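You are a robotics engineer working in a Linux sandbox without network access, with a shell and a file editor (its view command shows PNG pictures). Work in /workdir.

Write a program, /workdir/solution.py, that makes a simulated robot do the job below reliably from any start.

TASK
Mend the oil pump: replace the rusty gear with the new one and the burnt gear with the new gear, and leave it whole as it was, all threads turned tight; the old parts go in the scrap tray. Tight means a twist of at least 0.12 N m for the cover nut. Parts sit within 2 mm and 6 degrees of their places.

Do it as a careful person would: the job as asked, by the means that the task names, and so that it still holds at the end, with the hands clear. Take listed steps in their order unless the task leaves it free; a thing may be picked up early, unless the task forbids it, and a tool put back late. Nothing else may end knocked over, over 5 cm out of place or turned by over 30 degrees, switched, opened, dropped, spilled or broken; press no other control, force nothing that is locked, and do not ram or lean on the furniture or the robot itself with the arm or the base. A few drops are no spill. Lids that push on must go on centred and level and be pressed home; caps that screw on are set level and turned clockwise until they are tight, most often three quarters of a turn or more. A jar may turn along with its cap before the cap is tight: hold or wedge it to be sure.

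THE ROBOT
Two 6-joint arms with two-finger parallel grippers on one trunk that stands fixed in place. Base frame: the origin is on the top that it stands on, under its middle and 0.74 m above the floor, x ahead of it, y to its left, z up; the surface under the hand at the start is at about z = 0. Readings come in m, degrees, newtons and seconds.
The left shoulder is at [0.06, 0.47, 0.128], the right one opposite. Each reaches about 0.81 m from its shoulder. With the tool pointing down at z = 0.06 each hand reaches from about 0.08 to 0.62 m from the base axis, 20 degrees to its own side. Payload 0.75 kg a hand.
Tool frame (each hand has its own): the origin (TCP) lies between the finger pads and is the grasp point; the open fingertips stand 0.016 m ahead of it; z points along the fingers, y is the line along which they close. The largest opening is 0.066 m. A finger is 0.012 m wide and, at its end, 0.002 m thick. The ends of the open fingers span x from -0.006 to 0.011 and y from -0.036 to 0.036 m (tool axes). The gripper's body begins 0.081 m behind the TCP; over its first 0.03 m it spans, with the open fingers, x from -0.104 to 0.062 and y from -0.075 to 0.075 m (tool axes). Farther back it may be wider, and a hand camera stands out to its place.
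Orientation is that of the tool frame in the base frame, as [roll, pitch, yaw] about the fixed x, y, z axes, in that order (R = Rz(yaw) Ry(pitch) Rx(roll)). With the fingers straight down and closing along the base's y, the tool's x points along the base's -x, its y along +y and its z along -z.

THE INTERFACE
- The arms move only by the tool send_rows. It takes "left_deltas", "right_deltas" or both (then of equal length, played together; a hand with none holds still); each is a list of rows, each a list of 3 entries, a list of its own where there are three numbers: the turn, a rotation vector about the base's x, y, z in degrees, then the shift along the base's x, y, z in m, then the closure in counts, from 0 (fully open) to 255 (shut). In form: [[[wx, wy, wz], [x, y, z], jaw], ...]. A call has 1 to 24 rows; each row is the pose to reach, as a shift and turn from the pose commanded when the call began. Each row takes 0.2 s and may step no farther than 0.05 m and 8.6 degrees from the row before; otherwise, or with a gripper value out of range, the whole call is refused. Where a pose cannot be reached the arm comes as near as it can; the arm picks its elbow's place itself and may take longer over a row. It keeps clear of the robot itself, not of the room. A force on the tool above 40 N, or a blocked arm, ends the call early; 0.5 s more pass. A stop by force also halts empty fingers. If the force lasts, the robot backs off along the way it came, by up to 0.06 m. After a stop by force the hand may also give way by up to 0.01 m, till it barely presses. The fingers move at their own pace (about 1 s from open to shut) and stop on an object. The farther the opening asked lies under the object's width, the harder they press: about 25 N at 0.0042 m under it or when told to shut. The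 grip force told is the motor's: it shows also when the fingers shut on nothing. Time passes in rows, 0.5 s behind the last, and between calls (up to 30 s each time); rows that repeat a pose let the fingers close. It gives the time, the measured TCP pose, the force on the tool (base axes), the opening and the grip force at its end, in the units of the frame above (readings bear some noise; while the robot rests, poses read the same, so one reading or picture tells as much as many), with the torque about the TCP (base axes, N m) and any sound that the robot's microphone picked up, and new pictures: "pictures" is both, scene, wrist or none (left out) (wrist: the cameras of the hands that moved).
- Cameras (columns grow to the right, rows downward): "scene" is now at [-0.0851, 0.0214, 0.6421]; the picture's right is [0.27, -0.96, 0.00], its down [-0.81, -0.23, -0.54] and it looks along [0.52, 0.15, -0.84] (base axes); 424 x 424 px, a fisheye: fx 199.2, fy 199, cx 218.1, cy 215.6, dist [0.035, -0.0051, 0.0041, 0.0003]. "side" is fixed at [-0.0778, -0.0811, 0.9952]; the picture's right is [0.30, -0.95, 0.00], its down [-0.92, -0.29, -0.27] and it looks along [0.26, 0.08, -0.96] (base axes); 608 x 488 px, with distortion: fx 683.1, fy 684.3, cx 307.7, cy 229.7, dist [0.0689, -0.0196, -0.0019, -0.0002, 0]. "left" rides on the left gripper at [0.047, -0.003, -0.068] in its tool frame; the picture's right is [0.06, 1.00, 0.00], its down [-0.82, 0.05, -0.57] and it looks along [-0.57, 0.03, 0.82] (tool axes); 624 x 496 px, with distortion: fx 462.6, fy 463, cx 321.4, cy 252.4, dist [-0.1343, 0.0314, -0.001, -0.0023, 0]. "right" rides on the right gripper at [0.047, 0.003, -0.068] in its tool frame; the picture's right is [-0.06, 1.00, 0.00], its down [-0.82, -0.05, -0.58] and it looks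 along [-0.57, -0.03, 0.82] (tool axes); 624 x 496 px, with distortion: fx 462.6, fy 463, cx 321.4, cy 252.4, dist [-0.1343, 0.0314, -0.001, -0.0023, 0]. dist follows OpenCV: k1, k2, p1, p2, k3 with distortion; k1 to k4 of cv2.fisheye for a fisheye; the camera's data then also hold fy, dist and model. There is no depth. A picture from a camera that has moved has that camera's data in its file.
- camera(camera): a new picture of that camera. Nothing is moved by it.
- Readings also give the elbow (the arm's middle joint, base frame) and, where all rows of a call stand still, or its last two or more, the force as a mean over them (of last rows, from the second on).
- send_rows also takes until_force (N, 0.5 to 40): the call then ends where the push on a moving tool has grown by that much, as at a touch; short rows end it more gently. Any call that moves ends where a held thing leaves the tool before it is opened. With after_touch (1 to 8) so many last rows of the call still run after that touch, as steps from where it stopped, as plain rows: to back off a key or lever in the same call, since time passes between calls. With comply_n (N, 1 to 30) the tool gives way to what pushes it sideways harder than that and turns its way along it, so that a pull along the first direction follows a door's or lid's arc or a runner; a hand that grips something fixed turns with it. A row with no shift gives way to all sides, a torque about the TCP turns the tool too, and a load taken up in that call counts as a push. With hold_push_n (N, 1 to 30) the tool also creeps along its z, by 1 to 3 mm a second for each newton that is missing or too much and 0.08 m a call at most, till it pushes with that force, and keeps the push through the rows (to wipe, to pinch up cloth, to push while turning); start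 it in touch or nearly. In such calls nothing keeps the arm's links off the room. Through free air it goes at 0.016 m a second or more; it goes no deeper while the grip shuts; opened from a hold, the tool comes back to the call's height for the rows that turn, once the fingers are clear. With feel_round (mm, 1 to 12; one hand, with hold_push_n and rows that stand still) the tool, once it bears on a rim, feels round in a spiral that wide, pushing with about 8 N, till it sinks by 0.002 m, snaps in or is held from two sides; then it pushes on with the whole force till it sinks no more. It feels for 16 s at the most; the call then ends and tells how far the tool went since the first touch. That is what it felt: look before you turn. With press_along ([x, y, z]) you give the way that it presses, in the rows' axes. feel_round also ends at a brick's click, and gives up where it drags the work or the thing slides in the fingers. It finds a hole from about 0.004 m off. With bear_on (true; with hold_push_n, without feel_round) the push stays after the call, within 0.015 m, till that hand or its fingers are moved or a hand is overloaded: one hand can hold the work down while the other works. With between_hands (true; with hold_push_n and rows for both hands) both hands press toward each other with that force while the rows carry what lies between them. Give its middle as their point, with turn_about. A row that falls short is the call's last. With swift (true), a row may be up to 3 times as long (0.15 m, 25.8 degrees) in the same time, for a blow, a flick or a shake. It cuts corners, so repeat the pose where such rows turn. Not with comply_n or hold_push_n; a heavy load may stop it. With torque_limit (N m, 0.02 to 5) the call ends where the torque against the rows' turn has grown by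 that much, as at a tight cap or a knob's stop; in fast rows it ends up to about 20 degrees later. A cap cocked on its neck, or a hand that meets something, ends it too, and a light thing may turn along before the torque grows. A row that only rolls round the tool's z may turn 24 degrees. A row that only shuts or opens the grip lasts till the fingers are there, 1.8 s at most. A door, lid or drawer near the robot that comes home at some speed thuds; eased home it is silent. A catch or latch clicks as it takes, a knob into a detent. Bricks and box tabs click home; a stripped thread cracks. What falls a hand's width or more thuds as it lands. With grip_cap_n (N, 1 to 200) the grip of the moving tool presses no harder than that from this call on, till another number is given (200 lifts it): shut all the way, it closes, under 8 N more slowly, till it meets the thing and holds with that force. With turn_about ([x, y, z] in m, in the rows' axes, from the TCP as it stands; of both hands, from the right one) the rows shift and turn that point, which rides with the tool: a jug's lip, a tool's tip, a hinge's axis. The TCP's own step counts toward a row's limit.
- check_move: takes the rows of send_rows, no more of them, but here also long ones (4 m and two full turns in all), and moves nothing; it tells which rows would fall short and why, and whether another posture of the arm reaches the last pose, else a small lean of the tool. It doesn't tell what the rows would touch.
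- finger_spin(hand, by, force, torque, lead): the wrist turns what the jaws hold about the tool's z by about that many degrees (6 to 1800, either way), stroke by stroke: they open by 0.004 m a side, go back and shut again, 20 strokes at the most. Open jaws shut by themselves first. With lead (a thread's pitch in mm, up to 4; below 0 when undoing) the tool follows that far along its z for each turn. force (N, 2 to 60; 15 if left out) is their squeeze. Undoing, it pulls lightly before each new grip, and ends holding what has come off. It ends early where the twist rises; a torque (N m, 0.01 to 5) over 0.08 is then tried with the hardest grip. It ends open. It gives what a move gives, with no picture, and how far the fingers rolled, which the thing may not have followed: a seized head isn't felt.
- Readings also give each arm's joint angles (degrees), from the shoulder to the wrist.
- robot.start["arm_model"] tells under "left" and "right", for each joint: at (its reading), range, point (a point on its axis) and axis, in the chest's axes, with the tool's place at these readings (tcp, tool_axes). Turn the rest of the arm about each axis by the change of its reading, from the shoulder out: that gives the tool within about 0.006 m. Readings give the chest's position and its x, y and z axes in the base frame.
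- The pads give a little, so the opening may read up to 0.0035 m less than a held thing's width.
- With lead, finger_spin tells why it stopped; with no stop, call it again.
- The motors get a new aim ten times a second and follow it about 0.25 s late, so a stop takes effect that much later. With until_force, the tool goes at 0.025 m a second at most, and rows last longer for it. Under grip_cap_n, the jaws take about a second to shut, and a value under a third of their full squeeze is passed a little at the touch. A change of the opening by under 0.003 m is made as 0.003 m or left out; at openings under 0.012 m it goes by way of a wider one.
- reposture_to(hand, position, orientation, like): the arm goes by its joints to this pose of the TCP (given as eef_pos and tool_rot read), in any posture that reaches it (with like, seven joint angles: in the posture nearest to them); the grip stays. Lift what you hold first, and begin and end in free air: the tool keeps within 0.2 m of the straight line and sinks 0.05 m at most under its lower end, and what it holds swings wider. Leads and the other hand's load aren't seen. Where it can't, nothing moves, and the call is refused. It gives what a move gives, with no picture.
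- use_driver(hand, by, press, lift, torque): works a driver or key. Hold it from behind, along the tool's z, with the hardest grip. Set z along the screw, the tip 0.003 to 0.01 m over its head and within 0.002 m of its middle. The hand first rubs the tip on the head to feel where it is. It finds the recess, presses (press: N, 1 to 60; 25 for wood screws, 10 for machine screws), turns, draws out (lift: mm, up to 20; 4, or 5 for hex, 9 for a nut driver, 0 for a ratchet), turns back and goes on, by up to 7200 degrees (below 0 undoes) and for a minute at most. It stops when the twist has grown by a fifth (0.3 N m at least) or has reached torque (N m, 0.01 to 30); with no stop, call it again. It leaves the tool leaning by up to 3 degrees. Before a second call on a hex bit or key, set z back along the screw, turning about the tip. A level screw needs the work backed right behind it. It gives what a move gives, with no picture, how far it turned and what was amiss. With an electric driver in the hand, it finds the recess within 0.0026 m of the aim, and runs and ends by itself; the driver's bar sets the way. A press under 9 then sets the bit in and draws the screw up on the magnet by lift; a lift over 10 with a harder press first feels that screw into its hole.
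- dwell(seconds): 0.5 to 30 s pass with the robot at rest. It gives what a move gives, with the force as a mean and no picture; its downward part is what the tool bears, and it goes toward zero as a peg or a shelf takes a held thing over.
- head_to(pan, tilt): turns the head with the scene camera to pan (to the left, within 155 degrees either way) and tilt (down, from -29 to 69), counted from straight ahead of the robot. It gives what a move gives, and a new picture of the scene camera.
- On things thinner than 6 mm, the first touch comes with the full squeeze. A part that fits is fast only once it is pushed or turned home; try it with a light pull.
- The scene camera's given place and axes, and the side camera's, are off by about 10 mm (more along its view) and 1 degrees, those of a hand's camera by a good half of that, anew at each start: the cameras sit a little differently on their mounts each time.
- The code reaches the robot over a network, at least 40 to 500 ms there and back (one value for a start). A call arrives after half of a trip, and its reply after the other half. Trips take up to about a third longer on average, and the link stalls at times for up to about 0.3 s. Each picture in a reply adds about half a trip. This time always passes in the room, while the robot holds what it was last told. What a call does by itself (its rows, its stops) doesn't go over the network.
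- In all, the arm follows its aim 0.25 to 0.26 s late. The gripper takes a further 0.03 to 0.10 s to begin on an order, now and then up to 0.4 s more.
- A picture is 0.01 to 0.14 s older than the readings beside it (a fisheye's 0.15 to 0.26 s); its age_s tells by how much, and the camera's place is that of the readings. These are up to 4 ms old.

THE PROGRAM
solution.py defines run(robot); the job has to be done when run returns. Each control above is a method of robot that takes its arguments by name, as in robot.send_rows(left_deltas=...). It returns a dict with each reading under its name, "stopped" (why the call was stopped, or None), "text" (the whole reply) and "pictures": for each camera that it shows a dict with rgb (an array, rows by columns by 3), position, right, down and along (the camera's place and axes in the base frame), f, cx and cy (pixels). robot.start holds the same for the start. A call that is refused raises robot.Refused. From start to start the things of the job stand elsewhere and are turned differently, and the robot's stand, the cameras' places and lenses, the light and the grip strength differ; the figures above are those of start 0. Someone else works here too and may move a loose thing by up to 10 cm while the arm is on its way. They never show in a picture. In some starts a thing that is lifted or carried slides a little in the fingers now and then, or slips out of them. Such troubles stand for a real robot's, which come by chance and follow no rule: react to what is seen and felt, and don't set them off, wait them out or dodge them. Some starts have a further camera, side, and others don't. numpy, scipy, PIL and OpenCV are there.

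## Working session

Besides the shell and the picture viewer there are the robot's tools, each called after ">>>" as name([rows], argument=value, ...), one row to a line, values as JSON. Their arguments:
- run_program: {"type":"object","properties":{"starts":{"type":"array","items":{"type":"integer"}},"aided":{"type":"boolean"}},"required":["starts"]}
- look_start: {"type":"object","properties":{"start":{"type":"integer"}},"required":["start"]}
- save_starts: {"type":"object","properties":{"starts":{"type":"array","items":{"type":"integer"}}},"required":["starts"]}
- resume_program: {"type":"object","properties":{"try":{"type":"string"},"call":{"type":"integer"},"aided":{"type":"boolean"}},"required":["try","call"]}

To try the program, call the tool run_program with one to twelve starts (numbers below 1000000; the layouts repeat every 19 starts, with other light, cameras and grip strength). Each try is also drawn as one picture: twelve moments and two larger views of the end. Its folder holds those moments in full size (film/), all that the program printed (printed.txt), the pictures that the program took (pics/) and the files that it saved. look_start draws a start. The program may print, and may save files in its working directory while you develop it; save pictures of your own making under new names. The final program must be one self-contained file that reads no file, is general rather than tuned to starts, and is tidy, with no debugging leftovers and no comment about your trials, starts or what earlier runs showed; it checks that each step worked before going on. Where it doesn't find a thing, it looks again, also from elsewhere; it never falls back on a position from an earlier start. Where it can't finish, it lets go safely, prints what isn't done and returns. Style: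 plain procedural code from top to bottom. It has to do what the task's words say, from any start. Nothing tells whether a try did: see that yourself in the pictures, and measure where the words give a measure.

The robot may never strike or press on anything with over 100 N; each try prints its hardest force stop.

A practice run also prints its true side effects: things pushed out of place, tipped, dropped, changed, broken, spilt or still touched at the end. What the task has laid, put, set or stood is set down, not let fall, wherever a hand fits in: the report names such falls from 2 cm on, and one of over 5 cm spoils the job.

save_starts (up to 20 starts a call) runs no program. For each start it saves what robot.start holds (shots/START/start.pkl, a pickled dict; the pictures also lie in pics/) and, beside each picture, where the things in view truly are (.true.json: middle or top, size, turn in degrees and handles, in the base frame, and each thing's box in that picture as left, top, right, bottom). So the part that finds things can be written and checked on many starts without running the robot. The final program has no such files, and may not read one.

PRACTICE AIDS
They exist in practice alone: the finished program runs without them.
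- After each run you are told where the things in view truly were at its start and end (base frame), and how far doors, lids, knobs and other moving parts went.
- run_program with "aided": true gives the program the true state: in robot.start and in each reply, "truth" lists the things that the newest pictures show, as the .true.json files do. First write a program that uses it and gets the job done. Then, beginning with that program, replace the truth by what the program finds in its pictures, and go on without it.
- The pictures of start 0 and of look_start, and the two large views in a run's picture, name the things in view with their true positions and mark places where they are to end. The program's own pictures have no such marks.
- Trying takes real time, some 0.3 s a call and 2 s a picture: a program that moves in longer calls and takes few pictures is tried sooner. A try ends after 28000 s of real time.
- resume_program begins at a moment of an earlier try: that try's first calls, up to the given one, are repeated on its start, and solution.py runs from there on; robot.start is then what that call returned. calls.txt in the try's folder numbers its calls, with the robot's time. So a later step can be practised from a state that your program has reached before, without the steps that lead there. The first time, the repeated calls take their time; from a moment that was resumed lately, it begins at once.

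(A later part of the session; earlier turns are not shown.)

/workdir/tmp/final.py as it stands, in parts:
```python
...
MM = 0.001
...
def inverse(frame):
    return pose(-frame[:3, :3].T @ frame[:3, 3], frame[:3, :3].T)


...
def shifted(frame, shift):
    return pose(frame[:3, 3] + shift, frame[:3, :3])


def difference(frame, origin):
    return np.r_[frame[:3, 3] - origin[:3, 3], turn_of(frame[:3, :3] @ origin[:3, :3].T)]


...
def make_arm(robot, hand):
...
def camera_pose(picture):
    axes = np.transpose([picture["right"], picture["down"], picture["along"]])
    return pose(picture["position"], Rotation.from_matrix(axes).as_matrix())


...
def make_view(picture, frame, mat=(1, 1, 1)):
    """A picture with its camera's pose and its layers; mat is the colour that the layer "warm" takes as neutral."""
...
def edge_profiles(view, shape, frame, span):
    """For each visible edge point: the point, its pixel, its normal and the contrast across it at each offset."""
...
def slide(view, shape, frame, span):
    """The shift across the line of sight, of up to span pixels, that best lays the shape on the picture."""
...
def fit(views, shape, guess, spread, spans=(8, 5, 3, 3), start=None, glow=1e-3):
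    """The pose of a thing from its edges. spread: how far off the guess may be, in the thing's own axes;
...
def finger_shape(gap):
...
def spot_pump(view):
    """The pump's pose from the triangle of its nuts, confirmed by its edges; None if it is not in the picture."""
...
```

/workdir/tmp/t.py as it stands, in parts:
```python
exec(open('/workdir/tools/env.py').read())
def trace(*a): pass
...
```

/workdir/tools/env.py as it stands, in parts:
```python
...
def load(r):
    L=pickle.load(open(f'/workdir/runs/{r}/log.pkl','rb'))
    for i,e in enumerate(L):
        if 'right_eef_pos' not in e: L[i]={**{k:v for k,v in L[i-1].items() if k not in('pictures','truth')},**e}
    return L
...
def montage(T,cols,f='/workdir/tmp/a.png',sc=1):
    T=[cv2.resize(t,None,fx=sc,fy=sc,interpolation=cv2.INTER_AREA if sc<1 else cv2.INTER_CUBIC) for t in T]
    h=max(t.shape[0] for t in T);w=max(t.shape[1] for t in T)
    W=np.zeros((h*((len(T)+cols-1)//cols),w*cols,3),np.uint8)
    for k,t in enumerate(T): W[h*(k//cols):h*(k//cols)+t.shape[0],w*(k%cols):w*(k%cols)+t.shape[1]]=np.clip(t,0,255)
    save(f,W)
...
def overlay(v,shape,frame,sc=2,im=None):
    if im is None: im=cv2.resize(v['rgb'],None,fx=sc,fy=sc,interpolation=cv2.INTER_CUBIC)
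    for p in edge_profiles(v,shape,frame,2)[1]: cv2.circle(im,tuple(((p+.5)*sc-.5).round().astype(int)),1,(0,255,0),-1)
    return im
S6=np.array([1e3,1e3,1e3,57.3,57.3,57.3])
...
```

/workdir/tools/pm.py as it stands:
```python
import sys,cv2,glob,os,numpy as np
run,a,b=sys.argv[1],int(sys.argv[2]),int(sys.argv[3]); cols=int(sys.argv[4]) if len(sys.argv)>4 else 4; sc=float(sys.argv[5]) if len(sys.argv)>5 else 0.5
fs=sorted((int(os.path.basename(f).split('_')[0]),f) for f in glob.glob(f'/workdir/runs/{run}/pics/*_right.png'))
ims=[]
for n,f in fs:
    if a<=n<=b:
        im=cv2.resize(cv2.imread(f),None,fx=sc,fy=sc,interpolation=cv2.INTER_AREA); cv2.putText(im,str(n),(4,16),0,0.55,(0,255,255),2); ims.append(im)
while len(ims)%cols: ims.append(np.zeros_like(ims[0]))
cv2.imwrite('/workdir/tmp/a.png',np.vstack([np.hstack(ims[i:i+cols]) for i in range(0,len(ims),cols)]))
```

View /workdir/tmp/a.png

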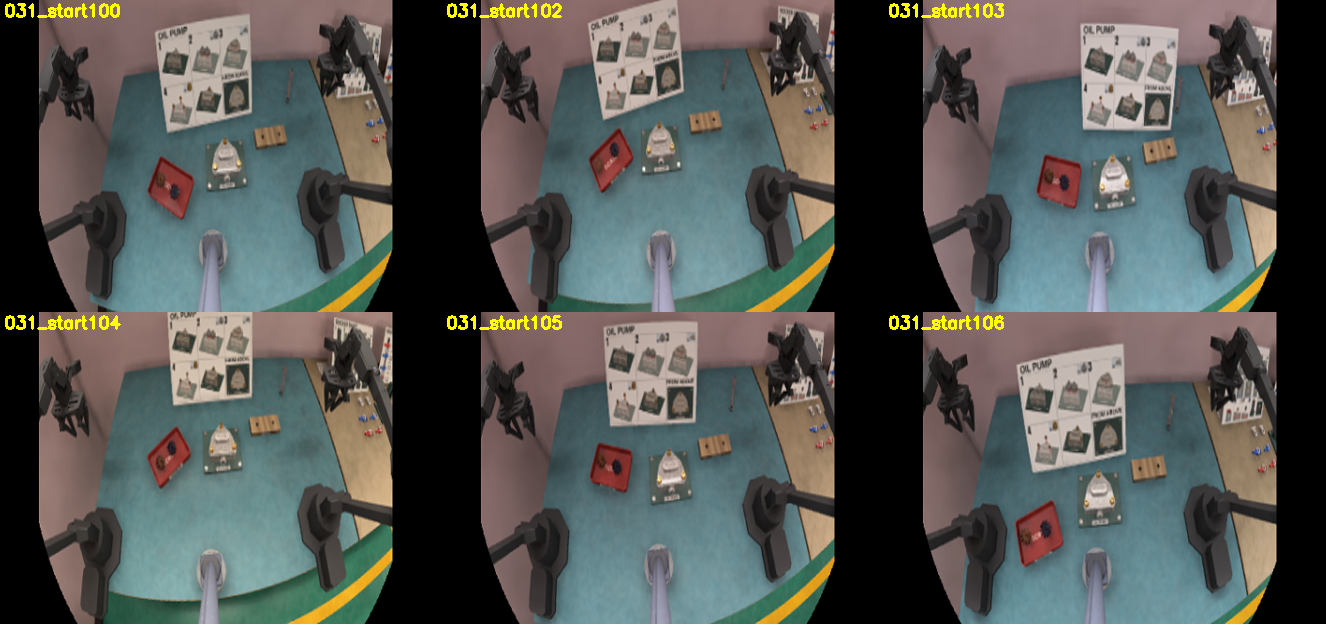

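>>> run_program(starts=[114,107,109,115,111,108])

```text
start 114: the program ran to its end; ended at 1723 s after 1146 calls; force stops 0; side effects: none; picture: runs/032_start114/film.png
truly, at the start (base frame, m): new gear middle [0.151, -0.031, 0.026], turned 170.0 degrees; new gear middle [0.433, -0.229, 0.02], turned 92.0 degrees; pump cover middle [0.286, -0.02, 0.061], turned -90.0 degrees; cover nut middle [0.25, 0.027, 0.063], turned -90.0 degrees; cover nut middle [0.25, -0.067, 0.063], turned -90.0 degrees; cover nut middle [0.322, -0.02, 0.063], turned -90.0 degrees; scrap tray top [0.248, 0.192, 0.004], turned -53.0 degrees; gear rack middle [0.344, -0.24, 0.01], turned -90.0 degrees; scrap tray middle [0.248, 0.192, 0.014], turned -53.0 degrees; leaflet middle [0.513, 0.06, 0.133], turned -95.0 degrees; spanner middle [0.55, -0.42, 0.004], turned -30.0 degrees
truly, at the end (base frame, m): new gear middle [0.28, -0.038, 0.042], turned 149.0 degrees; new gear middle [0.28, -0.001, 0.042], turned 125.0 degrees; pump cover middle [0.287, -0.02, 0.061], turned -90.0 degrees; cover nut middle [0.25, 0.027, 0.063], turned -31.0 degrees; cover nut middle [0.25, -0.067, 0.063], turned 89.0 degrees; cover nut middle [0.322, -0.02, 0.063], turned 0.0 degrees; rusty gear middle [0.221, 0.222, 0.027], turned -154.0 degrees; burnt gear middle [0.27, 0.174, 0.027], turned -72.0 degrees; scrap tray top [0.248, 0.192, 0.004], turned -53.0 degrees; gear rack middle [0.344, -0.24, 0.01], turned -90.0 degrees; scrap tray middle [0.248, 0.192, 0.014], turned -53.0 degrees; spanner middle [0.55, -0.42, 0.004], turned -30.0 degrees
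The pump is mended.

start 107: the program ran to its end; ended at 1875 s after 1375 calls; force stops 0; side effects: none; picture: runs/032_start107/film.png
truly, at the start (base frame, m): new gear middle [0.226, -0.318, 0.023], turned 83.0 degrees; new gear middle [0.104, -0.035, 0.026], turned -123.0 degrees; pump cover middle [0.236, -0.02, 0.061], turned -90.0 degrees; cover nut middle [0.2, 0.027, 0.063], turned -90.0 degrees; cover nut middle [0.2, -0.067, 0.063], turned -90.0 degrees; cover nut middle [0.272, -0.02, 0.063], turned -90.0 degrees; scrap tray top [0.142, 0.17, 0.004], turned -73.0 degrees; leaflet middle [0.472, 0.101, 0.133], turned -82.0 degrees; gear rack middle [0.295, -0.262, 0.01], turned -106.0 degrees; spanner middle [0.5, -0.42, 0.004], turned -30.0 degrees; scrap tray middle [0.142, 0.17, 0.014], turned -73.0 degrees
truly, at the end (base frame, m): new gear middle [0.23, -0.002, 0.042], turned 162.0 degrees; new gear middle [0.23, -0.038, 0.042], turned -73.0 degrees; pump cover middle [0.235, -0.02, 0.061], turned -90.0 degrees; cover nut middle [0.2, 0.027, 0.063], turned 27.0 degrees; cover nut middle [0.116, -0.222, 0.007], turned -120.0 degrees; cover nut middle [0.2, -0.067, 0.063], turned 84.0 degrees; rusty gear middle [0.125, 0.211, 0.027], turned -110.0 degrees; burnt gear middle [0.155, 0.143, 0.027], turned -84.0 degrees; scrap tray top [0.142, 0.17, 0.004], turned -73.0 degrees; gear rack middle [0.295, -0.262, 0.01], turned -106.0 degrees; spanner middle [0.5, -0.42, 0.004], turned -30.0 degrees; scrap tray middle [0.142, 0.17, 0.014], turned -73.0 degrees
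Trouble: the nut 2 has moved.
Trouble: the nut 2 has slid in the fingers.
Trouble: stopped in row 1 (right hand): the held thing left the tool; the commanded pose is now the measured one.
Trouble: stopped in row 1 (right hand): the held thing left the tool; the commanded pose is now the measured one.
Trouble: stopped in row 1 (right hand): the held thing left the tool; the commanded pose is now the measured one.
Trouble: stopped in row 1 (right hand): the held thing left the tool; the commanded pose is now the measured one.
Trouble: stopped in row 1 (right hand): the held thing left the tool; the commanded pose is now the measured one.
Trouble: stopped in row 1 (right hand): the held thing left the tool; the commanded pose is now the measured one.
Trouble: stopped in row 1 (right hand): the held thing left the tool; the commanded pose is now the measured one.
Trouble: stopped in row 1 (right hand): the held thing left the tool; the commanded pose is now the measured one.
Not done: fit and tighten the nut 3.

start 109: the program ran to its end; ended at 593 s after 515 calls; force stops 0; side effects: none; picture: runs/032_start109/film.png
truly, at the start (base frame, m): new gear middle [0.108, -0.198, 0.02], turned -102.0 degrees; new gear middle [0.338, -0.268, 0.026], turned -116.0 degrees; pump cover middle [0.236, -0.07, 0.061], turned -90.0 degrees; cover nut middle [0.2, -0.023, 0.063], turned -90.0 degrees; cover nut middle [0.2, -0.117, 0.063], turned -90.0 degrees; cover nut middle [0.272, -0.07, 0.063], turned -90.0 degrees; scrap tray top [0.274, 0.179, 0.004], turned -63.0 degrees; leaflet middle [0.5, -0.056, 0.133], turned -92.0 degrees; scrap tray middle [0.274, 0.179, 0.014], turned -63.0 degrees; gear rack middle [0.168, -0.282, 0.01], turned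 -99.0 degrees; spanner middle [0.5, -0.47, 0.004], turned -30.0 degrees
truly, at the end (base frame, m): new gear middle [0.108, -0.198, 0.02], turned -102.0 degrees; new gear middle [0.338, -0.268, 0.026], turned -116.0 degrees; pump cover middle [0.236, -0.07, 0.061], turned -90.0 degrees; cover nut middle [0.2, -0.023, 0.063], turned -90.0 degrees; cover nut middle [0.2, -0.117, 0.063], turned -90.0 degrees; cover nut middle [0.272, -0.07, 0.063], turned -90.0 degrees; scrap tray top [0.274, 0.179, 0.004], turned -63.0 degrees; gear rack middle [0.168, -0.282, 0.01], turned -99.0 degrees; spanner middle [0.5, -0.47, 0.004], turned -30.0 degrees; scrap tray middle [0.274, 0.179, 0.014], turned -63.0 degrees
Trouble: the pump is not to be found.
Trouble: the pump is not to be found.
Trouble: the pump is not to be found.
Trouble: the pump is not to be found.
Trouble: the pump is not to be found.
Trouble: the pump is not to be found.
Trouble: the pump is not to be found.
Trouble: the pump is not to be found.
Not done: find the things on the bench; take off the nut 1; take off the nut 2; take off the nut 3; take off the cover; tell the old gears apart; put the rusty gear in the scrap tray; fit the new gear 1; put the burnt gear in the scrap tray; fit the new gear 2; fit the cover; fit and tighten the nut 1; fit and tighten the nut 2; fit and tighten the nut 3.

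start 115: the program ran to its end; ended at 1555 s after 1185 calls; force stops 0; side effects: none; picture: runs/032_start115/film.png
truly, at the start (base frame, m): new gear middle [0.148, -0.071, 0.026], turned -86.0 degrees; new gear middle [0.155, -0.152, 0.026], turned 172.0 degrees; pump cover middle [0.236, 0.03, 0.061], turned -90.0 degrees; cover nut middle [0.2, 0.077, 0.063], turned -90.0 degrees; cover nut middle [0.2, -0.017, 0.063], turned -90.0 degrees; cover nut middle [0.272, 0.03, 0.063], turned -90.0 degrees; scrap tray top [0.157, 0.25, 0.004], turned -117.0 degrees; leaflet middle [0.495, -0.024, 0.133], turned -88.0 degrees; gear rack middle [0.295, -0.19, 0.01], turned -90.0 degrees; scrap tray middle [0.157, 0.25, 0.014], turned -117.0 degrees; spanner middle [0.5, -0.37, 0.004], turned -30.0 degrees
truly, at the end (base frame, m): new gear middle [0.23, 0.012, 0.042], turned -102.0 degrees; new gear middle [0.23, 0.049, 0.042], turned -132.0 degrees; pump cover middle [0.236, 0.03, 0.061], turned -90.0 degrees; cover nut middle [0.2, 0.077, 0.063], turned 140.0 degrees; cover nut middle [0.2, -0.017, 0.063], turned 25.0 degrees; cover nut middle [0.272, 0.03, 0.063], turned -159.0 degrees; rusty gear middle [0.168, 0.287, 0.027], turned -158.0 degrees; burnt gear middle [0.138, 0.229, 0.027], turned -56.0 degrees; scrap tray top [0.157, 0.25, 0.004], turned -117.0 degrees; scrap tray middle [0.157, 0.25, 0.014], turned -117.0 degrees; spanner middle [0.5, -0.37, 0.004], turned -30.0 degrees; gear rack middle [0.295, -0.19, 0.01], turned -90.0 degrees
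The pump is mended.

start 111: the program ran to its end; ended at 1263 s after 861 calls; force stops 0; side effects: none; picture: runs/032_start111/film.png
truly, at the start (base frame, m): new gear middle [0.098, -0.092, 0.026], turned -19.0 degrees; new gear middle [0.148, -0.243, 0.026], turned -134.0 degrees; pump cover middle [0.186, -0.07, 0.061], turned -90.0 degrees; cover nut middle [0.15, -0.023, 0.063], turned -90.0 degrees; cover nut middle [0.15, -0.117, 0.063], turned -90.0 degrees; cover nut middle [0.222, -0.07, 0.063], turned -90.0 degrees; scrap tray top [0.202, 0.145, 0.004], turned -120.0 degrees; leaflet middle [0.449, -0.06, 0.133], turned -96.0 degrees; scrap tray middle [0.202, 0.145, 0.014], turned -120.0 degrees; gear rack middle [0.245, -0.29, 0.01], turned -90.0 degrees; spanner middle [0.45, -0.47, 0.004], turned -30.0 degrees
truly, at the end (base frame, m): new gear middle [0.18, -0.088, 0.042], turned 37.0 degrees; new gear middle [0.18, -0.052, 0.042], turned -89.0 degrees; pump cover middle [0.185, -0.071, 0.061], turned -90.0 degrees; cover nut middle [0.15, -0.023, 0.063], turned 88.0 degrees; cover nut middle [0.15, -0.117, 0.063], turned 22.0 degrees; cover nut middle [0.222, -0.07, 0.063], turned -35.0 degrees; rusty gear middle [0.224, 0.187, 0.027], turned -134.0 degrees; burnt gear middle [0.182, 0.124, 0.027], turned -26.0 degrees; scrap tray top [0.202, 0.145, 0.004], turned -120.0 degrees; gear rack middle [0.245, -0.29, 0.01], turned -90.0 degrees; spanner middle [0.45, -0.47, 0.004], turned -30.0 degrees; scrap tray middle [0.202, 0.145, 0.014], turned -120.0 degrees
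The pump is mended.

start 108: the program ran to its end; ended at 1394 s after 1011 calls; force stops 0; side effects: none; picture: runs/032_start108/film.png
truly, at the start (base frame, m): new gear middle [0.162, -0.172, 0.026], turned -114.0 degrees; new gear middle [0.11, -0.321, 0.026], turned 19.0 degrees; pump cover middle [0.186, -0.07, 0.061], turned -90.0 degrees; cover nut middle [0.15, -0.023, 0.063], turned -90.0 degrees; cover nut middle [0.15, -0.117, 0.063], turned -90.0 degrees; cover nut middle [0.222, -0.07, 0.063], turned -90.0 degrees; scrap tray top [0.06, 0.172, 0.004], turned -69.0 degrees; leaflet middle [0.448, -0.141, 0.133], turned -98.0 degrees; gear rack middle [0.245, -0.29, 0.01], turned -90.0 degrees; scrap tray middle [0.06, 0.172, 0.014], turned -69.0 degrees; spanner middle [0.45, -0.47, 0.004], turned -30.0 degrees
truly, at the end (base frame, m): new gear middle [0.18, -0.051, 0.042], turned -90.0 degrees; new gear middle [0.18, -0.088, 0.042], turned 107.0 degrees; pump cover middle [0.186, -0.07, 0.061], turned -90.0 degrees; cover nut middle [0.15, -0.023, 0.063], turned -152.0 degrees; cover nut middle [0.15, -0.117, 0.063], turned -34.0 degrees; cover nut middle [0.222, -0.07, 0.063], turned 24.0 degrees; rusty gear middle [0.051, 0.215, 0.027], turned -118.0 degrees; burnt gear middle [0.083, 0.152, 0.027], turned -17.0 degrees; scrap tray top [0.06, 0.172, 0.004], turned -69.0 degrees; gear rack middle [0.245, -0.29, 0.01], turned -90.0 degrees; spanner middle [0.45, -0.47, 0.004], turned -30.0 degrees; leaflet middle [0.448, -0.141, 0.133], turned -98.0 degrees; scrap tray middle [0.06, 0.172, 0.014], turned -69.0 degrees
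The pump is mended.
```

```bash
cd /workdir
ls runs/032_start107/pics | grep right.png | sed 's/_right.png//' | sort -n | tail -52 | tr '\n' ' '; python tools/pm.py 032_start107 1150 2000 6 0.33
```

```text
1055 1117 1120 1123 1126 1129 1132 1135 1138 1141 1144 1147 1150 1153 1157 1161 1165 1168 1171 1174 1177 1180 1183 1187 1208 1212 1215 1218 1245 1248 1251 1254 1278 1282 1285 1288 1309 1312 1315 1318 1342 1345 1348 1351 1375 1378 1381 1384 1410 1413 1416 1419 
```

View /workdir/tmp/a.png

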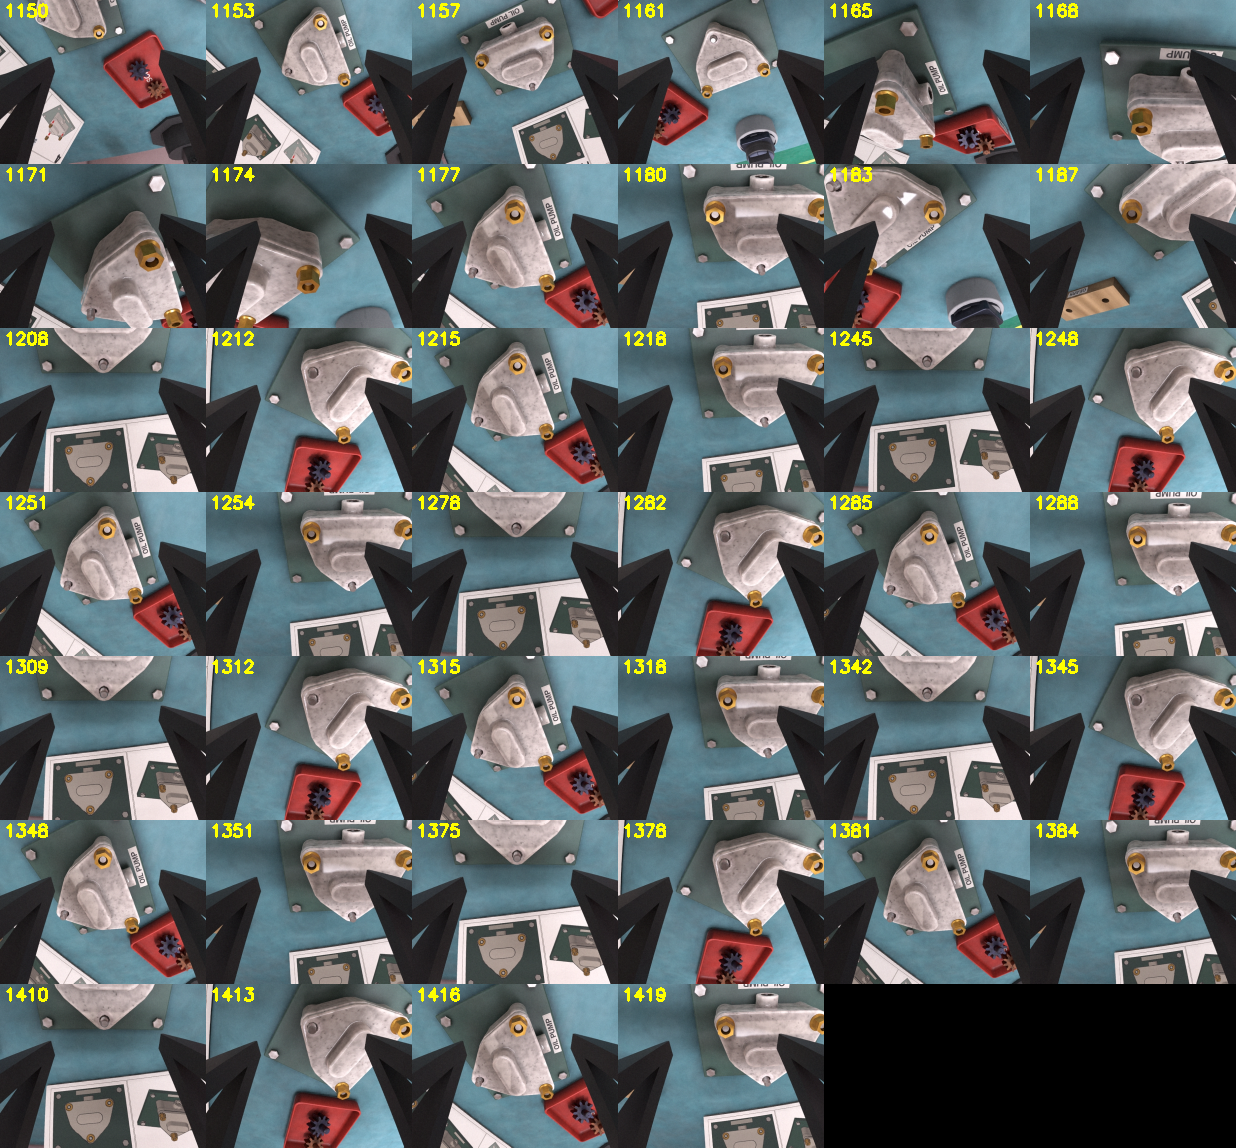

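```bash
cd /workdir && python tools/pm.py 032_start107 870 1147 6 0.33
```

```text
(no output)
```

View /workdir/tmp/a.png

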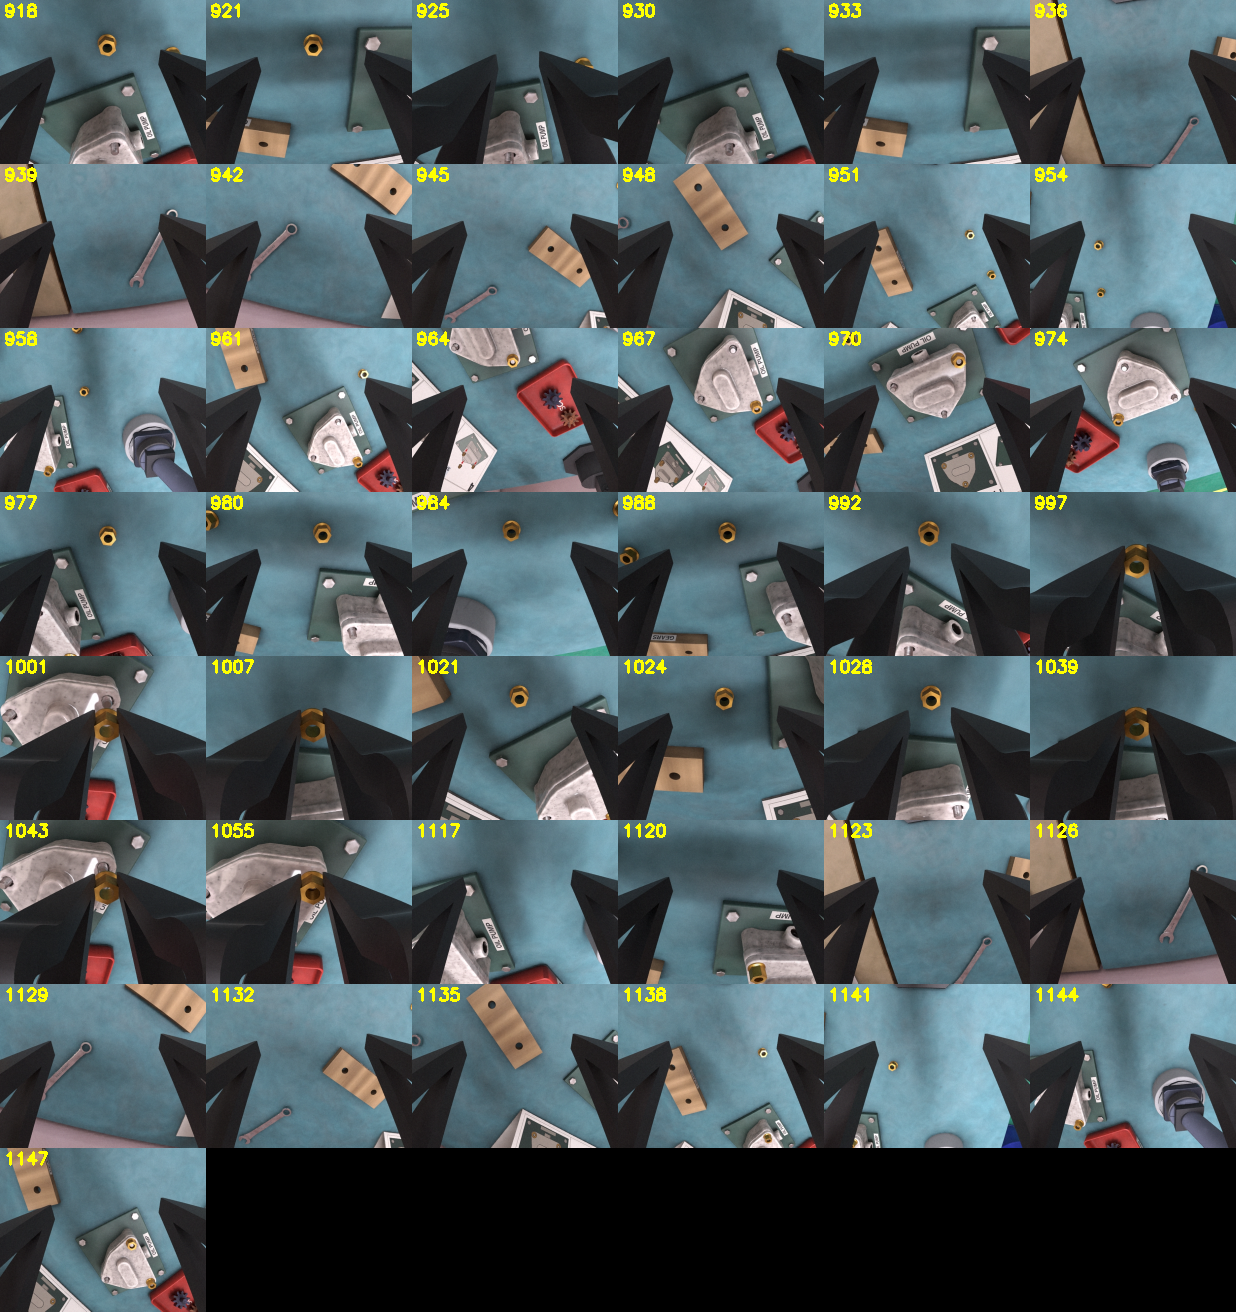

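```bash
cd /workdir && python tools/pm.py 032_start109 0 75 5 0.4
```

```text
(no output)
```

View /workdir/tmp/a.png

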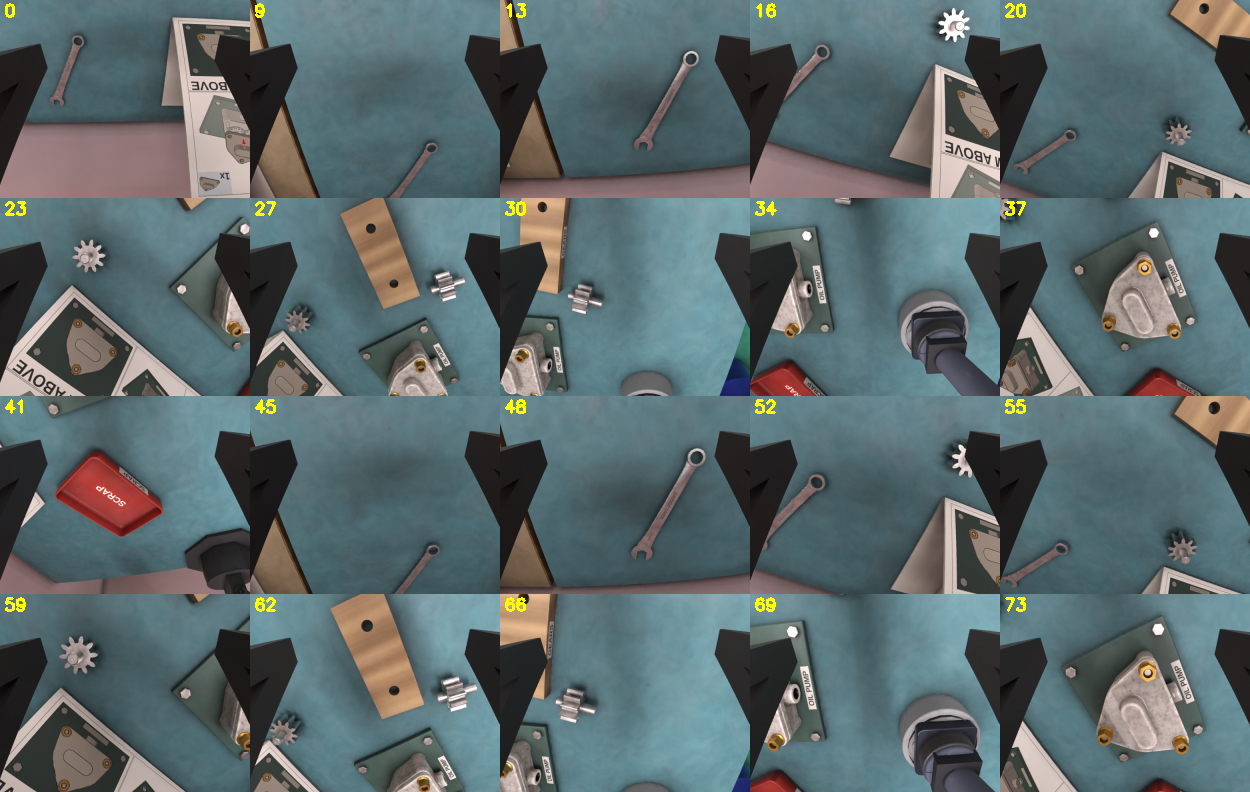

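>>> save_starts(starts=[109])

```text
shots/109: start.pkl, pics/000_scene.true.json, pics/000_right.true.json, pics/000_left.true.json, pics/000_side.true.json
```

```bash
cd /workdir && cat tools/env.py; cat src/dev.py; cat exp/full.py; grep -n "trace\|audit\|state" src/50_calib.py src/55_survey.py
```

```text
# dev: exec the src parts into this namespace, helpers for offline work on logs
import glob,pickle,sys
exec(''.join(open(f).read() for f in sorted(glob.glob('/workdir/src/[0-9]*.py'))))
np.set_printoptions(precision=2,suppress=True,linewidth=220)
def trace(*a): print(*[('%.3f'%x) if isinstance(x,(float,np.floating)) else x for x in a])
def state(*a): pass
def checkpoint(*a): pass
def load(r):
    L=pickle.load(open(f'/workdir/runs/{r}/log.pkl','rb'))
    for i,e in enumerate(L):
        if 'right_eef_pos' not in e: L[i]={**{k:v for k,v in L[i-1].items() if k not in('pictures','truth')},**e}
    return L
import io
class Unpk(pickle.Unpickler):
    def persistent_load(s, n): return globals().get(n, RUSTY_GEAR)
def check(r,name):
    c=pickle.load(open(f'/workdir/runs/{r}/check.pkl','rb'))[name][1]
    return Unpk(io.BytesIO(c)).load() if isinstance(c,bytes) else c
def pic(e,c='right'):
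    p=dict(e['pictures'][c]); p['rgb']=cv2.imdecode(p['png'],1); return p
def save(f,rgb): cv2.imwrite(f,np.ascontiguousarray(np.clip(rgb,0,255).astype(np.uint8)[...,::-1]))
def view_of(arm,e):
    arm.setdefault('mat',np.ones(3)); take_reading(arm,e); return place_view(arm,dict(pic(e,arm['hand']),q=arm['q'],gap=arm['gap']))
def montage(T,cols,f='/workdir/tmp/a.png',sc=1):
    T=[cv2.resize(t,None,fx=sc,fy=sc,interpolation=cv2.INTER_AREA if sc<1 else cv2.INTER_CUBIC) for t in T]
    h=max(t.shape[0] for t in T);w=max(t.shape[1] for t in T)
    W=np.zeros((h*((len(T)+cols-1)//cols),w*cols,3),np.uint8)
    for k,t in enumerate(T): W[h*(k//cols):h*(k//cols)+t.shape[0],w*(k%cols):w*(k%cols)+t.shape[1]]=np.clip(t,0,255)
    save(f,W)
def ortho(v,frame,z,x0,x1,y0,y1,res):
    Xg,Yg=np.meshgrid(np.arange(x1,x0,-res),np.arange(y1,y0,-res),indexing='ij')
    return sample(v['rgb'],project(v,apply(frame,np.stack([Xg,Yg,np.full_like(Xg,z)],-1))))
def overlay(v,shape,frame,sc=2,im=None):
    if im is None: im=cv2.resize(v['rgb'],None,fx=sc,fy=sc,interpolation=cv2.INTER_CUBIC)
    for p in edge_profiles(v,shape,frame,2)[1]: cv2.circle(im,tuple(((p+.5)*sc-.5).round().astype(int)),1,(0,255,0),-1)
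    return im
S6=np.array([1e3,1e3,1e3,57.3,57.3,57.3])
def views_of(arm,L,a,b): return [view_of(arm,L[i]) for i in range(a,min(b,len(L))) if 'right' in L[i]['pictures']]
def audit(*a): pass
# ================= dev only
import pickle, os, traceback
np.set_printoptions(precision=2, suppress=True, linewidth=220)
LOG = []; LINES = []
CALLS = [0]
def trace(*a):
    s = ' '.join(('%.3f' % x) if isinstance(x, (float, np.floating)) else str(x) for x in a)
    s = '[%d|%d] ' % (CALLS[0], len(LOG) - 1) + ' '.join(s.split()); LINES.append(s)
    if str(a[0]).startswith('DONE'): print(s)
class Proxy:
    def __init__(s, r):
        s._r = r; s.start = r.start; s.Refused = r.Refused; s._log('start', {}, r.start)
    def _log(s, name, k, d):
        e = {a: b for a, b in d.items() if a != 'pictures'}
        e['pictures'] = {c: {**{a: b for a, b in p.items() if a != 'rgb'}, 'png': cv2.imencode('.jpg', p['rgb'], [cv2.IMWRITE_JPEG_QUALITY, 97, cv2.IMWRITE_JPEG_SAMPLING_FACTOR, cv2.IMWRITE_JPEG_SAMPLING_FACTOR_444])[1]} for c, p in (d.get('pictures') or {}).items()}
        e['tag'] = name; e['args'] = k; e['call'] = CALLS[0]; LOG.append(e)
    def __getattr__(s, name):
        def f(**k):
            d = getattr(s._r, name)(**k); CALLS[0] += 1; s._log(name, k, d); return d
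        return f
CHECK = {}
import io
class Pk(pickle.Pickler):
    def persistent_id(s, o):
        for n in ('GEAR', 'RUSTY_GEAR', 'BURNT_GEAR', 'NUT', 'COVER'):
            if o is globals()[n]: return n
class Unpk(pickle.Unpickler):
    def persistent_load(s, n): return globals().get(n, RUSTY_GEAR)
def checkpoint(name, job):
    arm = job['arm']; keep = {k: arm.pop(k) for k in ('robot', 'reply')}
    f = io.BytesIO(); Pk(f).dump(job); CHECK[name] = (CALLS[0], f.getvalue()); arm.update(keep)
def restore(robot):
    CALLS[0], data = pickle.loads(__import__('base64').b64decode(STATE)); job = Unpk(io.BytesIO(data)).load()
    job['arm']['robot'] = robot
    if 'AIM' in globals(): CALLS[0], job['arm']['aim'], job['arm']['asked'] = AIM[0], np.array(AIM[1]), AIM[2]
    take_reading(job['arm'], robot.start); return job
def state(arm, tag=''):
    r = arm['reply']; h = arm['hand']; t = tool_at(arm)
    trace(tag, 'tip', apply(t, TIP * Z) * 1e3, 'yaw %.1f tilt %.1f' % (hand_yaw(t) / DEG, 180 - tilt_of(t) / DEG), 'gap %.1f' % (arm['gap'] * 1e3), r[h + '_grip_force'], 'F', r[h + '_ft_force'], 'Mz', r[h + '_moment'][2], r['stopped'])
def extra(arm):
    keep = [l for l in arm['reply']['text'].split('\n') if not l.startswith(('left', 'right_', 'chest', 'head', 't:', 'right joints'))]
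    trace('TEXT', ' / '.join(keep))
def run(robot):
    robot = Proxy(robot)
    try: main(robot)
    except Exception: traceback.print_exc(file=__import__('sys').stdout)
    finally:
        open('trace.txt', 'w').write('\n'.join(LINES) + '\n')
        pickle.dump(LOG, open('log.pkl', 'wb')); pickle.dump(CHECK, open('check.pkl', 'wb'))
def audit(job, part, tag):
    """truth minus estimate, in the program's frame"""
    arm = job['arm']; T = arm['reply'].get('truth')
    if not T or 'fix' not in job: return
    key = {'n': 'cover nut', 'c': 'pump cover', 'r': 'rusty gear', 'b': 'burnt gear'}[part['name'][0]] if not part['name'].startswith('new') else 'new gear'
    frame = tool_at(arm) @ part['held'] if job['holding'] is part else part['pose']
    mine = apply(frame, {'cover nut': [0, 0, .0065], 'pump cover': [.006, 0, .0125]}.get(key, [0, 0, .026]))
    C = [(apply(job['fix'], t['centre']), t) for t in T if t['name'] == key and 'centre' in t]
    if not C: return
    c, t = min(C, key=lambda e: np.linalg.norm(e[0] - mine))
    trace('  AUDIT', tag, part['name'], 'at', mine * 1e3, 'err', ((c - mine) * 1e3).round(1), 'tilt %.0f/%d' % (tilt_of(frame) / DEG, t['tilt']))
def note_truth(job):
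    for e in LOG[:1] + LOG[1:][::-1]:
        c = [t for t in e.get('truth') or [] if t['name'] == 'pump cover' and 'centre' in t]
        if c: job['fix'] = job['pump'] @ inverse(flat_pose(c[0]['centre'][0] - .006, c[0]['centre'][1])); return
def main(robot):
    if 'STATE' in globals(): job = restore(robot); first = job['next']
    else: job = make_job(robot); first = 0
    for k, step in enumerate(steps_of(job)):
        if k < first: continue
        if k == 2: note_truth(job)
        job['next'] = k; checkpoint('s%d' % (k - 1), job); trace('=== STEP', k - 1, step[0], 't', job['arm']['reply'].get('t'))
        if not persist(job, *step[1:]): trace('DONE FAILED at', step[0]); break
    else: trace('DONE ok')
    persist(job, let_go); persist(job, draw_back)
src/50_calib.py:104:    trace("calibrated", np.degrees(arm["offsets"]), arm["rise"], arm["mount"][:3, 3] * 1e3, pump[:2, 3], yaw_of(pump) / DEG, arm["misfit"])
src/55_survey.py:10:    restate(arm, hand_pose((0.24, y + 0.03 * side, np.clip(z + 0.01, 0.245, 0.28)), 0))
src/55_survey.py:28:    trace("leaflet", best[0], found["share"])
src/55_survey.py:78:        trace("sights", len(views), [(round(s[1]["share"], 2), s[1]["count"]) for s in sights])
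src/55_survey.py:90:    trace("leaflet fit", found["share"], found["count"], difference(found["pose"], leaflet) * S6)
src/55_survey.py:108:    trace("bench: rack", None if rack is None else rack[:2, 3] * 1e3, halves * 1e3, "lumps", np.array(list(job["lumps"].values())) * 1e3)
src/55_survey.py:138:        trace("tray", None if tray is None else tray[:2, 3] * 1e3, halves * 1e3, len(views))
src/55_survey.py:152:        trace("in tray", gear["name"], area * 1e6)
src/55_survey.py:163:    trace("tray check", inside.sum(), (made_of["red"] & inside).sum(), (made_of["red"] & beside).sum(), made_of["red"].sum())
```

```bash
cd /workdir && cat > tmp/f109.py <<'EOF'
exec(open('/workdir/tools/env.py').read())
import json,os
class R: pass
r=R(); r.start=pickle.load(open('/workdir/shots/109/start.pkl','rb'))
arm=make_arm(r,'right')
def getp(run,n):
    p=json.load(open(f'/workdir/runs/{run}/pics/{n:03d}_right.json')); p['rgb']=cv2.imread(f'/workdir/runs/{run}/pics/{n:03d}_right.png')[...,::-1].copy(); p['gap']=0.066; return p
P=[getp('032_start109',n) for n in (9,13,16,20,23,27,30,34,37,41)]
bare = make_view(dict(P[0], rgb=np.mean([p["rgb"] for p in P], 0)), np.eye(4))
shape, guess = finger_shape(0.066), inverse(arm["mount"])
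print(arm['mount'][:3,3]*1e3)
for depth in np.arange(-24, 25, 3) * MM:
    start = shifted(guess, depth * Z)
    s=slide(bare, shape, start, 70); start = shifted(start, s)
    found = fit([bare], shape, guess, [0.01] * 3 + [0.012] * 3, (10, 6, 3, 3), start)
    steps = edge_profiles(bare, shape, found["pose"], 1)[3]
    print(round(depth*1e3),s*1e3,'%.2f'%found['share'],found['count'],'%.2f'%steps.max(1).mean(),difference(found['pose'],guess)*S6)
    if round(depth*1e3)==0: f0=found
bare['rgb']=bare['rgb'].astype(np.uint8)
montage([overlay(bare,shape,guess,1),overlay(bare,shape,f0['pose'],1)],2)
for p in P[-3:]:
    v=make_view(p,camera_pose(p)); f=spot_pump(v); print(None if f is None else (f['share'],f['count']))
EOF
python tmp/f109.py
```

```text
[ 47.75   4.2  -68.37]
-24 [ 0.   -6.36  0.  ] 0.52 53 0.33 [ -1.89  -8.89 -18.57  -0.21   0.25  -0.55]
-21 [-0.84 -7.7   0.  ] 0.52 53 0.33 [ -1.87  -8.88 -18.61  -0.21   0.25  -0.55]
-18 [-1.74 -9.12  0.  ] 0.55 56 0.30 [ -1.5   -9.69 -17.78  -0.03  -0.29  -0.01]
-15 [-2.85 -9.3   0.  ] 0.43 45 0.28 [ -3.4   -9.28 -15.1    0.1    0.13  -0.23]
-12 [-4.21 -9.83  0.  ] 0.42 45 0.27 [ -4.5  -10.09 -12.73  -0.45   0.24  -0.7 ]
-9 [-10.34   4.2    0.  ] 0.14 15 0.03 [-10.41   3.95  -9.04   0.35   0.2   -0.54]
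-6 [-11.22   2.85   0.  ] 0.10 10 0.03 [-11.28   3.32  -7.14   0.05   0.02  -0.87]
-3 [-11.97   1.39   0.  ] 0.17 18 0.02 [-12.24   1.3   -1.49  -0.09  -0.07  -0.59]
0 [-12.24  -1.8    0.  ] 0.09 10 0.01 [-12.33  -0.51   0.19   0.09  -0.15  -0.19]
3 [-12.3   -3.92   0.  ] 0.07 8 0.01 [-12.93  -5.09   3.79  -0.07  -0.19  -0.23]
6 [-10.42  -0.19   0.  ] 0.16 18 0.03 [-11.08  -0.6    6.56  -0.08   0.    -0.5 ]
9 [-10.17  -1.     0.  ] 0.16 18 0.03 [-10.53  -1.23   9.24   0.09  -0.26  -0.5 ]
12 [-9.88 -1.85  0.  ] 0.12 14 0.03 [-10.19  -1.66  10.92  -0.11  -0.19  -0.29]
15 [4.04 1.91 0.  ] 0.21 24 0.02 [ 4.04  1.8  15.06  0.54  0.15 -0.13]
18 [-8.97 -3.5   0.  ] 0.13 15 0.01 [-9.22 -3.23 18.39 -0.28 -0.08 -0.38]
21 [3.15 0.   0.  ] 0.20 23 0.02 [ 2.93  0.21 20.55  0.33  0.28 -0.42]
24 [-7.88 -4.87  0.  ] 0.14 16 0.01 [-8.15 -4.81 24.09 -0.45 -0.06  0.21]
None
(0.9794238683127572, 238)
None
```

View /workdir/tmp/a.png

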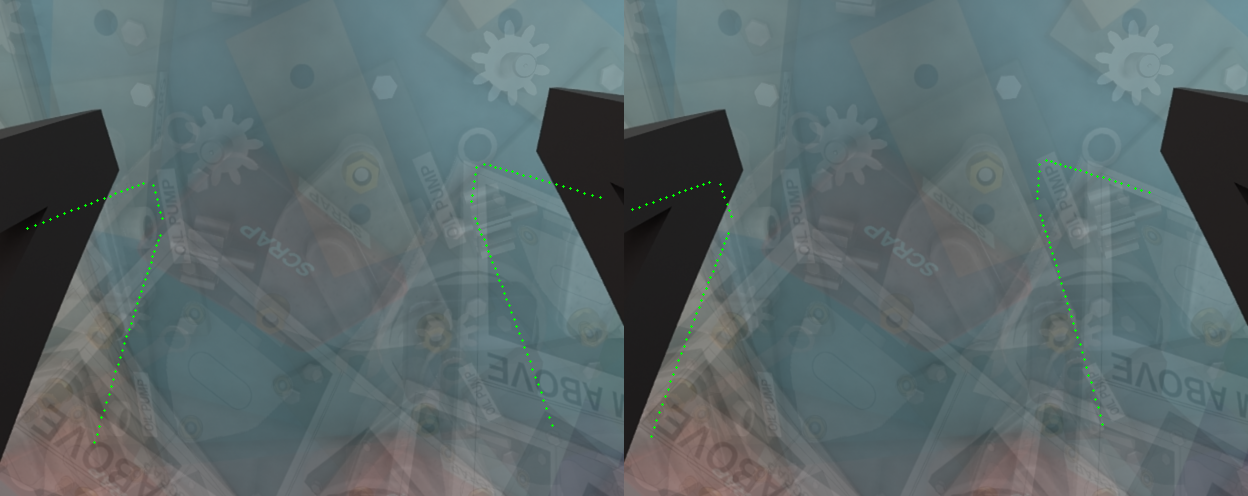

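>>> save_starts(starts=[2000,2001,2002,2003,2004,2005,2006,2007,2008,2009,2010,2011,2012,2013,2014,2015,2016,2017,2018,2019])

```text
shots/2000: start.pkl, pics/000_scene.true.json, pics/000_right.true.json, pics/000_left.true.json, pics/000_side.true.json
shots/2001: start.pkl, pics/000_scene.true.json, pics/000_right.true.json, pics/000_left.true.json, pics/000_side.true.json
shots/2002: start.pkl, pics/000_scene.true.json, pics/000_right.true.json, pics/000_left.true.json, pics/000_side.true.json
shots/2003: start.pkl, pics/000_scene.true.json, pics/000_right.true.json, pics/000_left.true.json, pics/000_side.true.json
shots/2004: start.pkl, pics/000_scene.true.json, pics/000_right.true.json, pics/000_left.true.json, pics/000_side.true.json
shots/2005: start.pkl, pics/000_scene.true.json, pics/000_right.true.json, pics/000_left.true.json, pics/000_side.true.json
shots/2006: start.pkl, pics/000_scene.true.json, pics/000_right.true.json, pics/000_left.true.json, pics/000_side.true.json
shots/2007: start.pkl, pics/000_scene.true.json, pics/000_right.true.json, pics/000_left.true.json, pics/000_side.true.json
shots/2008: start.pkl, pics/000_scene.true.json, pics/000_right.true.json, pics/000_left.true.json, pics/000_side.true.json
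shots/2009: start.pkl, pics/000_scene.true.json, pics/000_right.true.json, pics/000_left.true.json, pics/000_side.true.json
shots/2010: start.pkl, pics/000_scene.true.json, pics/000_right.true.json, pics/000_left.true.json, pics/000_side.true.json
shots/2011: start.pkl, pics/000_scene.true.json, pics/000_right.true.json, pics/000_left.true.json, pics/000_side.true.json
shots/2012: start.pkl, pics/000_scene.true.json, pics/000_right.true.json, pics/000_left.true.json, pics/000_side.true.json
shots/2013: start.pkl, pics/000_scene.true.json, pics/000_right.true.json, pics/000_left.true.json, pics/000_side.true.json
shots/2014: start.pkl, pics/000_scene.true.json, pics/000_right.true.json, pics/000_left.true.json, pics/000_side.true.json
shots/2015: start.pkl, pics/000_scene.true.json, pics/000_right.true.json, pics/000_left.true.json, pics/000_side.true.json
shots/2016: start.pkl, pics/000_scene.true.json, pics/000_right.true.json, pics/000_left.true.json, pics/000_side.true.json
shots/2017: start.pkl, pics/000_scene.true.json, pics/000_right.true.json, pics/000_left.true.json, pics/000_side.true.json
shots/2018: start.pkl, pics/000_scene.true.json, pics/000_right.true.json, pics/000_left.true.json, pics/000_side.true.json
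shots/2019: start.pkl, pics/000_scene.true.json, pics/000_right.true.json, pics/000_left.true.json, pics/000_side.true.json
```

>>> save_starts(starts=[2020,2021,2022,2023,2024,2025,2026,2027,2028,2029,2030,2031,2032,2033,2034,2035,2036,2037,2038,2039])

```text
shots/2020: start.pkl, pics/000_scene.true.json, pics/000_right.true.json, pics/000_left.true.json, pics/000_side.true.json
shots/2021: start.pkl, pics/000_scene.true.json, pics/000_right.true.json, pics/000_left.true.json, pics/000_side.true.json
shots/2022: start.pkl, pics/000_scene.true.json, pics/000_right.true.json, pics/000_left.true.json, pics/000_side.true.json
shots/2023: start.pkl, pics/000_scene.true.json, pics/000_right.true.json, pics/000_left.true.json, pics/000_side.true.json
shots/2024: start.pkl, pics/000_scene.true.json, pics/000_right.true.json, pics/000_left.true.json, pics/000_side.true.json
shots/2025: start.pkl, pics/000_scene.true.json, pics/000_right.true.json, pics/000_left.true.json, pics/000_side.true.json
shots/2026: start.pkl, pics/000_scene.true.json, pics/000_right.true.json, pics/000_left.true.json, pics/000_side.true.json
shots/2027: start.pkl, pics/000_scene.true.json, pics/000_right.true.json, pics/000_left.true.json, pics/000_side.true.json
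shots/2028: start.pkl, pics/000_scene.true.json, pics/000_right.true.json, pics/000_left.true.json, pics/000_side.true.json
shots/2029: start.pkl, pics/000_scene.true.json, pics/000_right.true.json, pics/000_left.true.json, pics/000_side.true.json
shots/2030: start.pkl, pics/000_scene.true.json, pics/000_right.true.json, pics/000_left.true.json, pics/000_side.true.json
shots/2031: start.pkl, pics/000_scene.true.json, pics/000_right.true.json, pics/000_left.true.json, pics/000_side.true.json
shots/2032: start.pkl, pics/000_scene.true.json, pics/000_right.true.json, pics/000_left.true.json, pics/000_side.true.json
shots/2033: start.pkl, pics/000_scene.true.json, pics/000_right.true.json, pics/000_left.true.json, pics/000_side.true.json
shots/2034: start.pkl, pics/000_scene.true.json, pics/000_right.true.json, pics/000_left.true.json, pics/000_side.true.json
shots/2035: start.pkl, pics/000_scene.true.json, pics/000_right.true.json, pics/000_left.true.json, pics/000_side.true.json
shots/2036: start.pkl, pics/000_scene.true.json, pics/000_right.true.json, pics/000_left.true.json, pics/000_side.true.json
shots/2037: start.pkl, pics/000_scene.true.json, pics/000_right.true.json, pics/000_left.true.json, pics/000_side.true.json
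shots/2038: start.pkl, pics/000_scene.true.json, pics/000_right.true.json, pics/000_left.true.json, pics/000_side.true.json
shots/2039: start.pkl, pics/000_scene.true.json, pics/000_right.true.json, pics/000_left.true.json, pics/000_side.true.json
```

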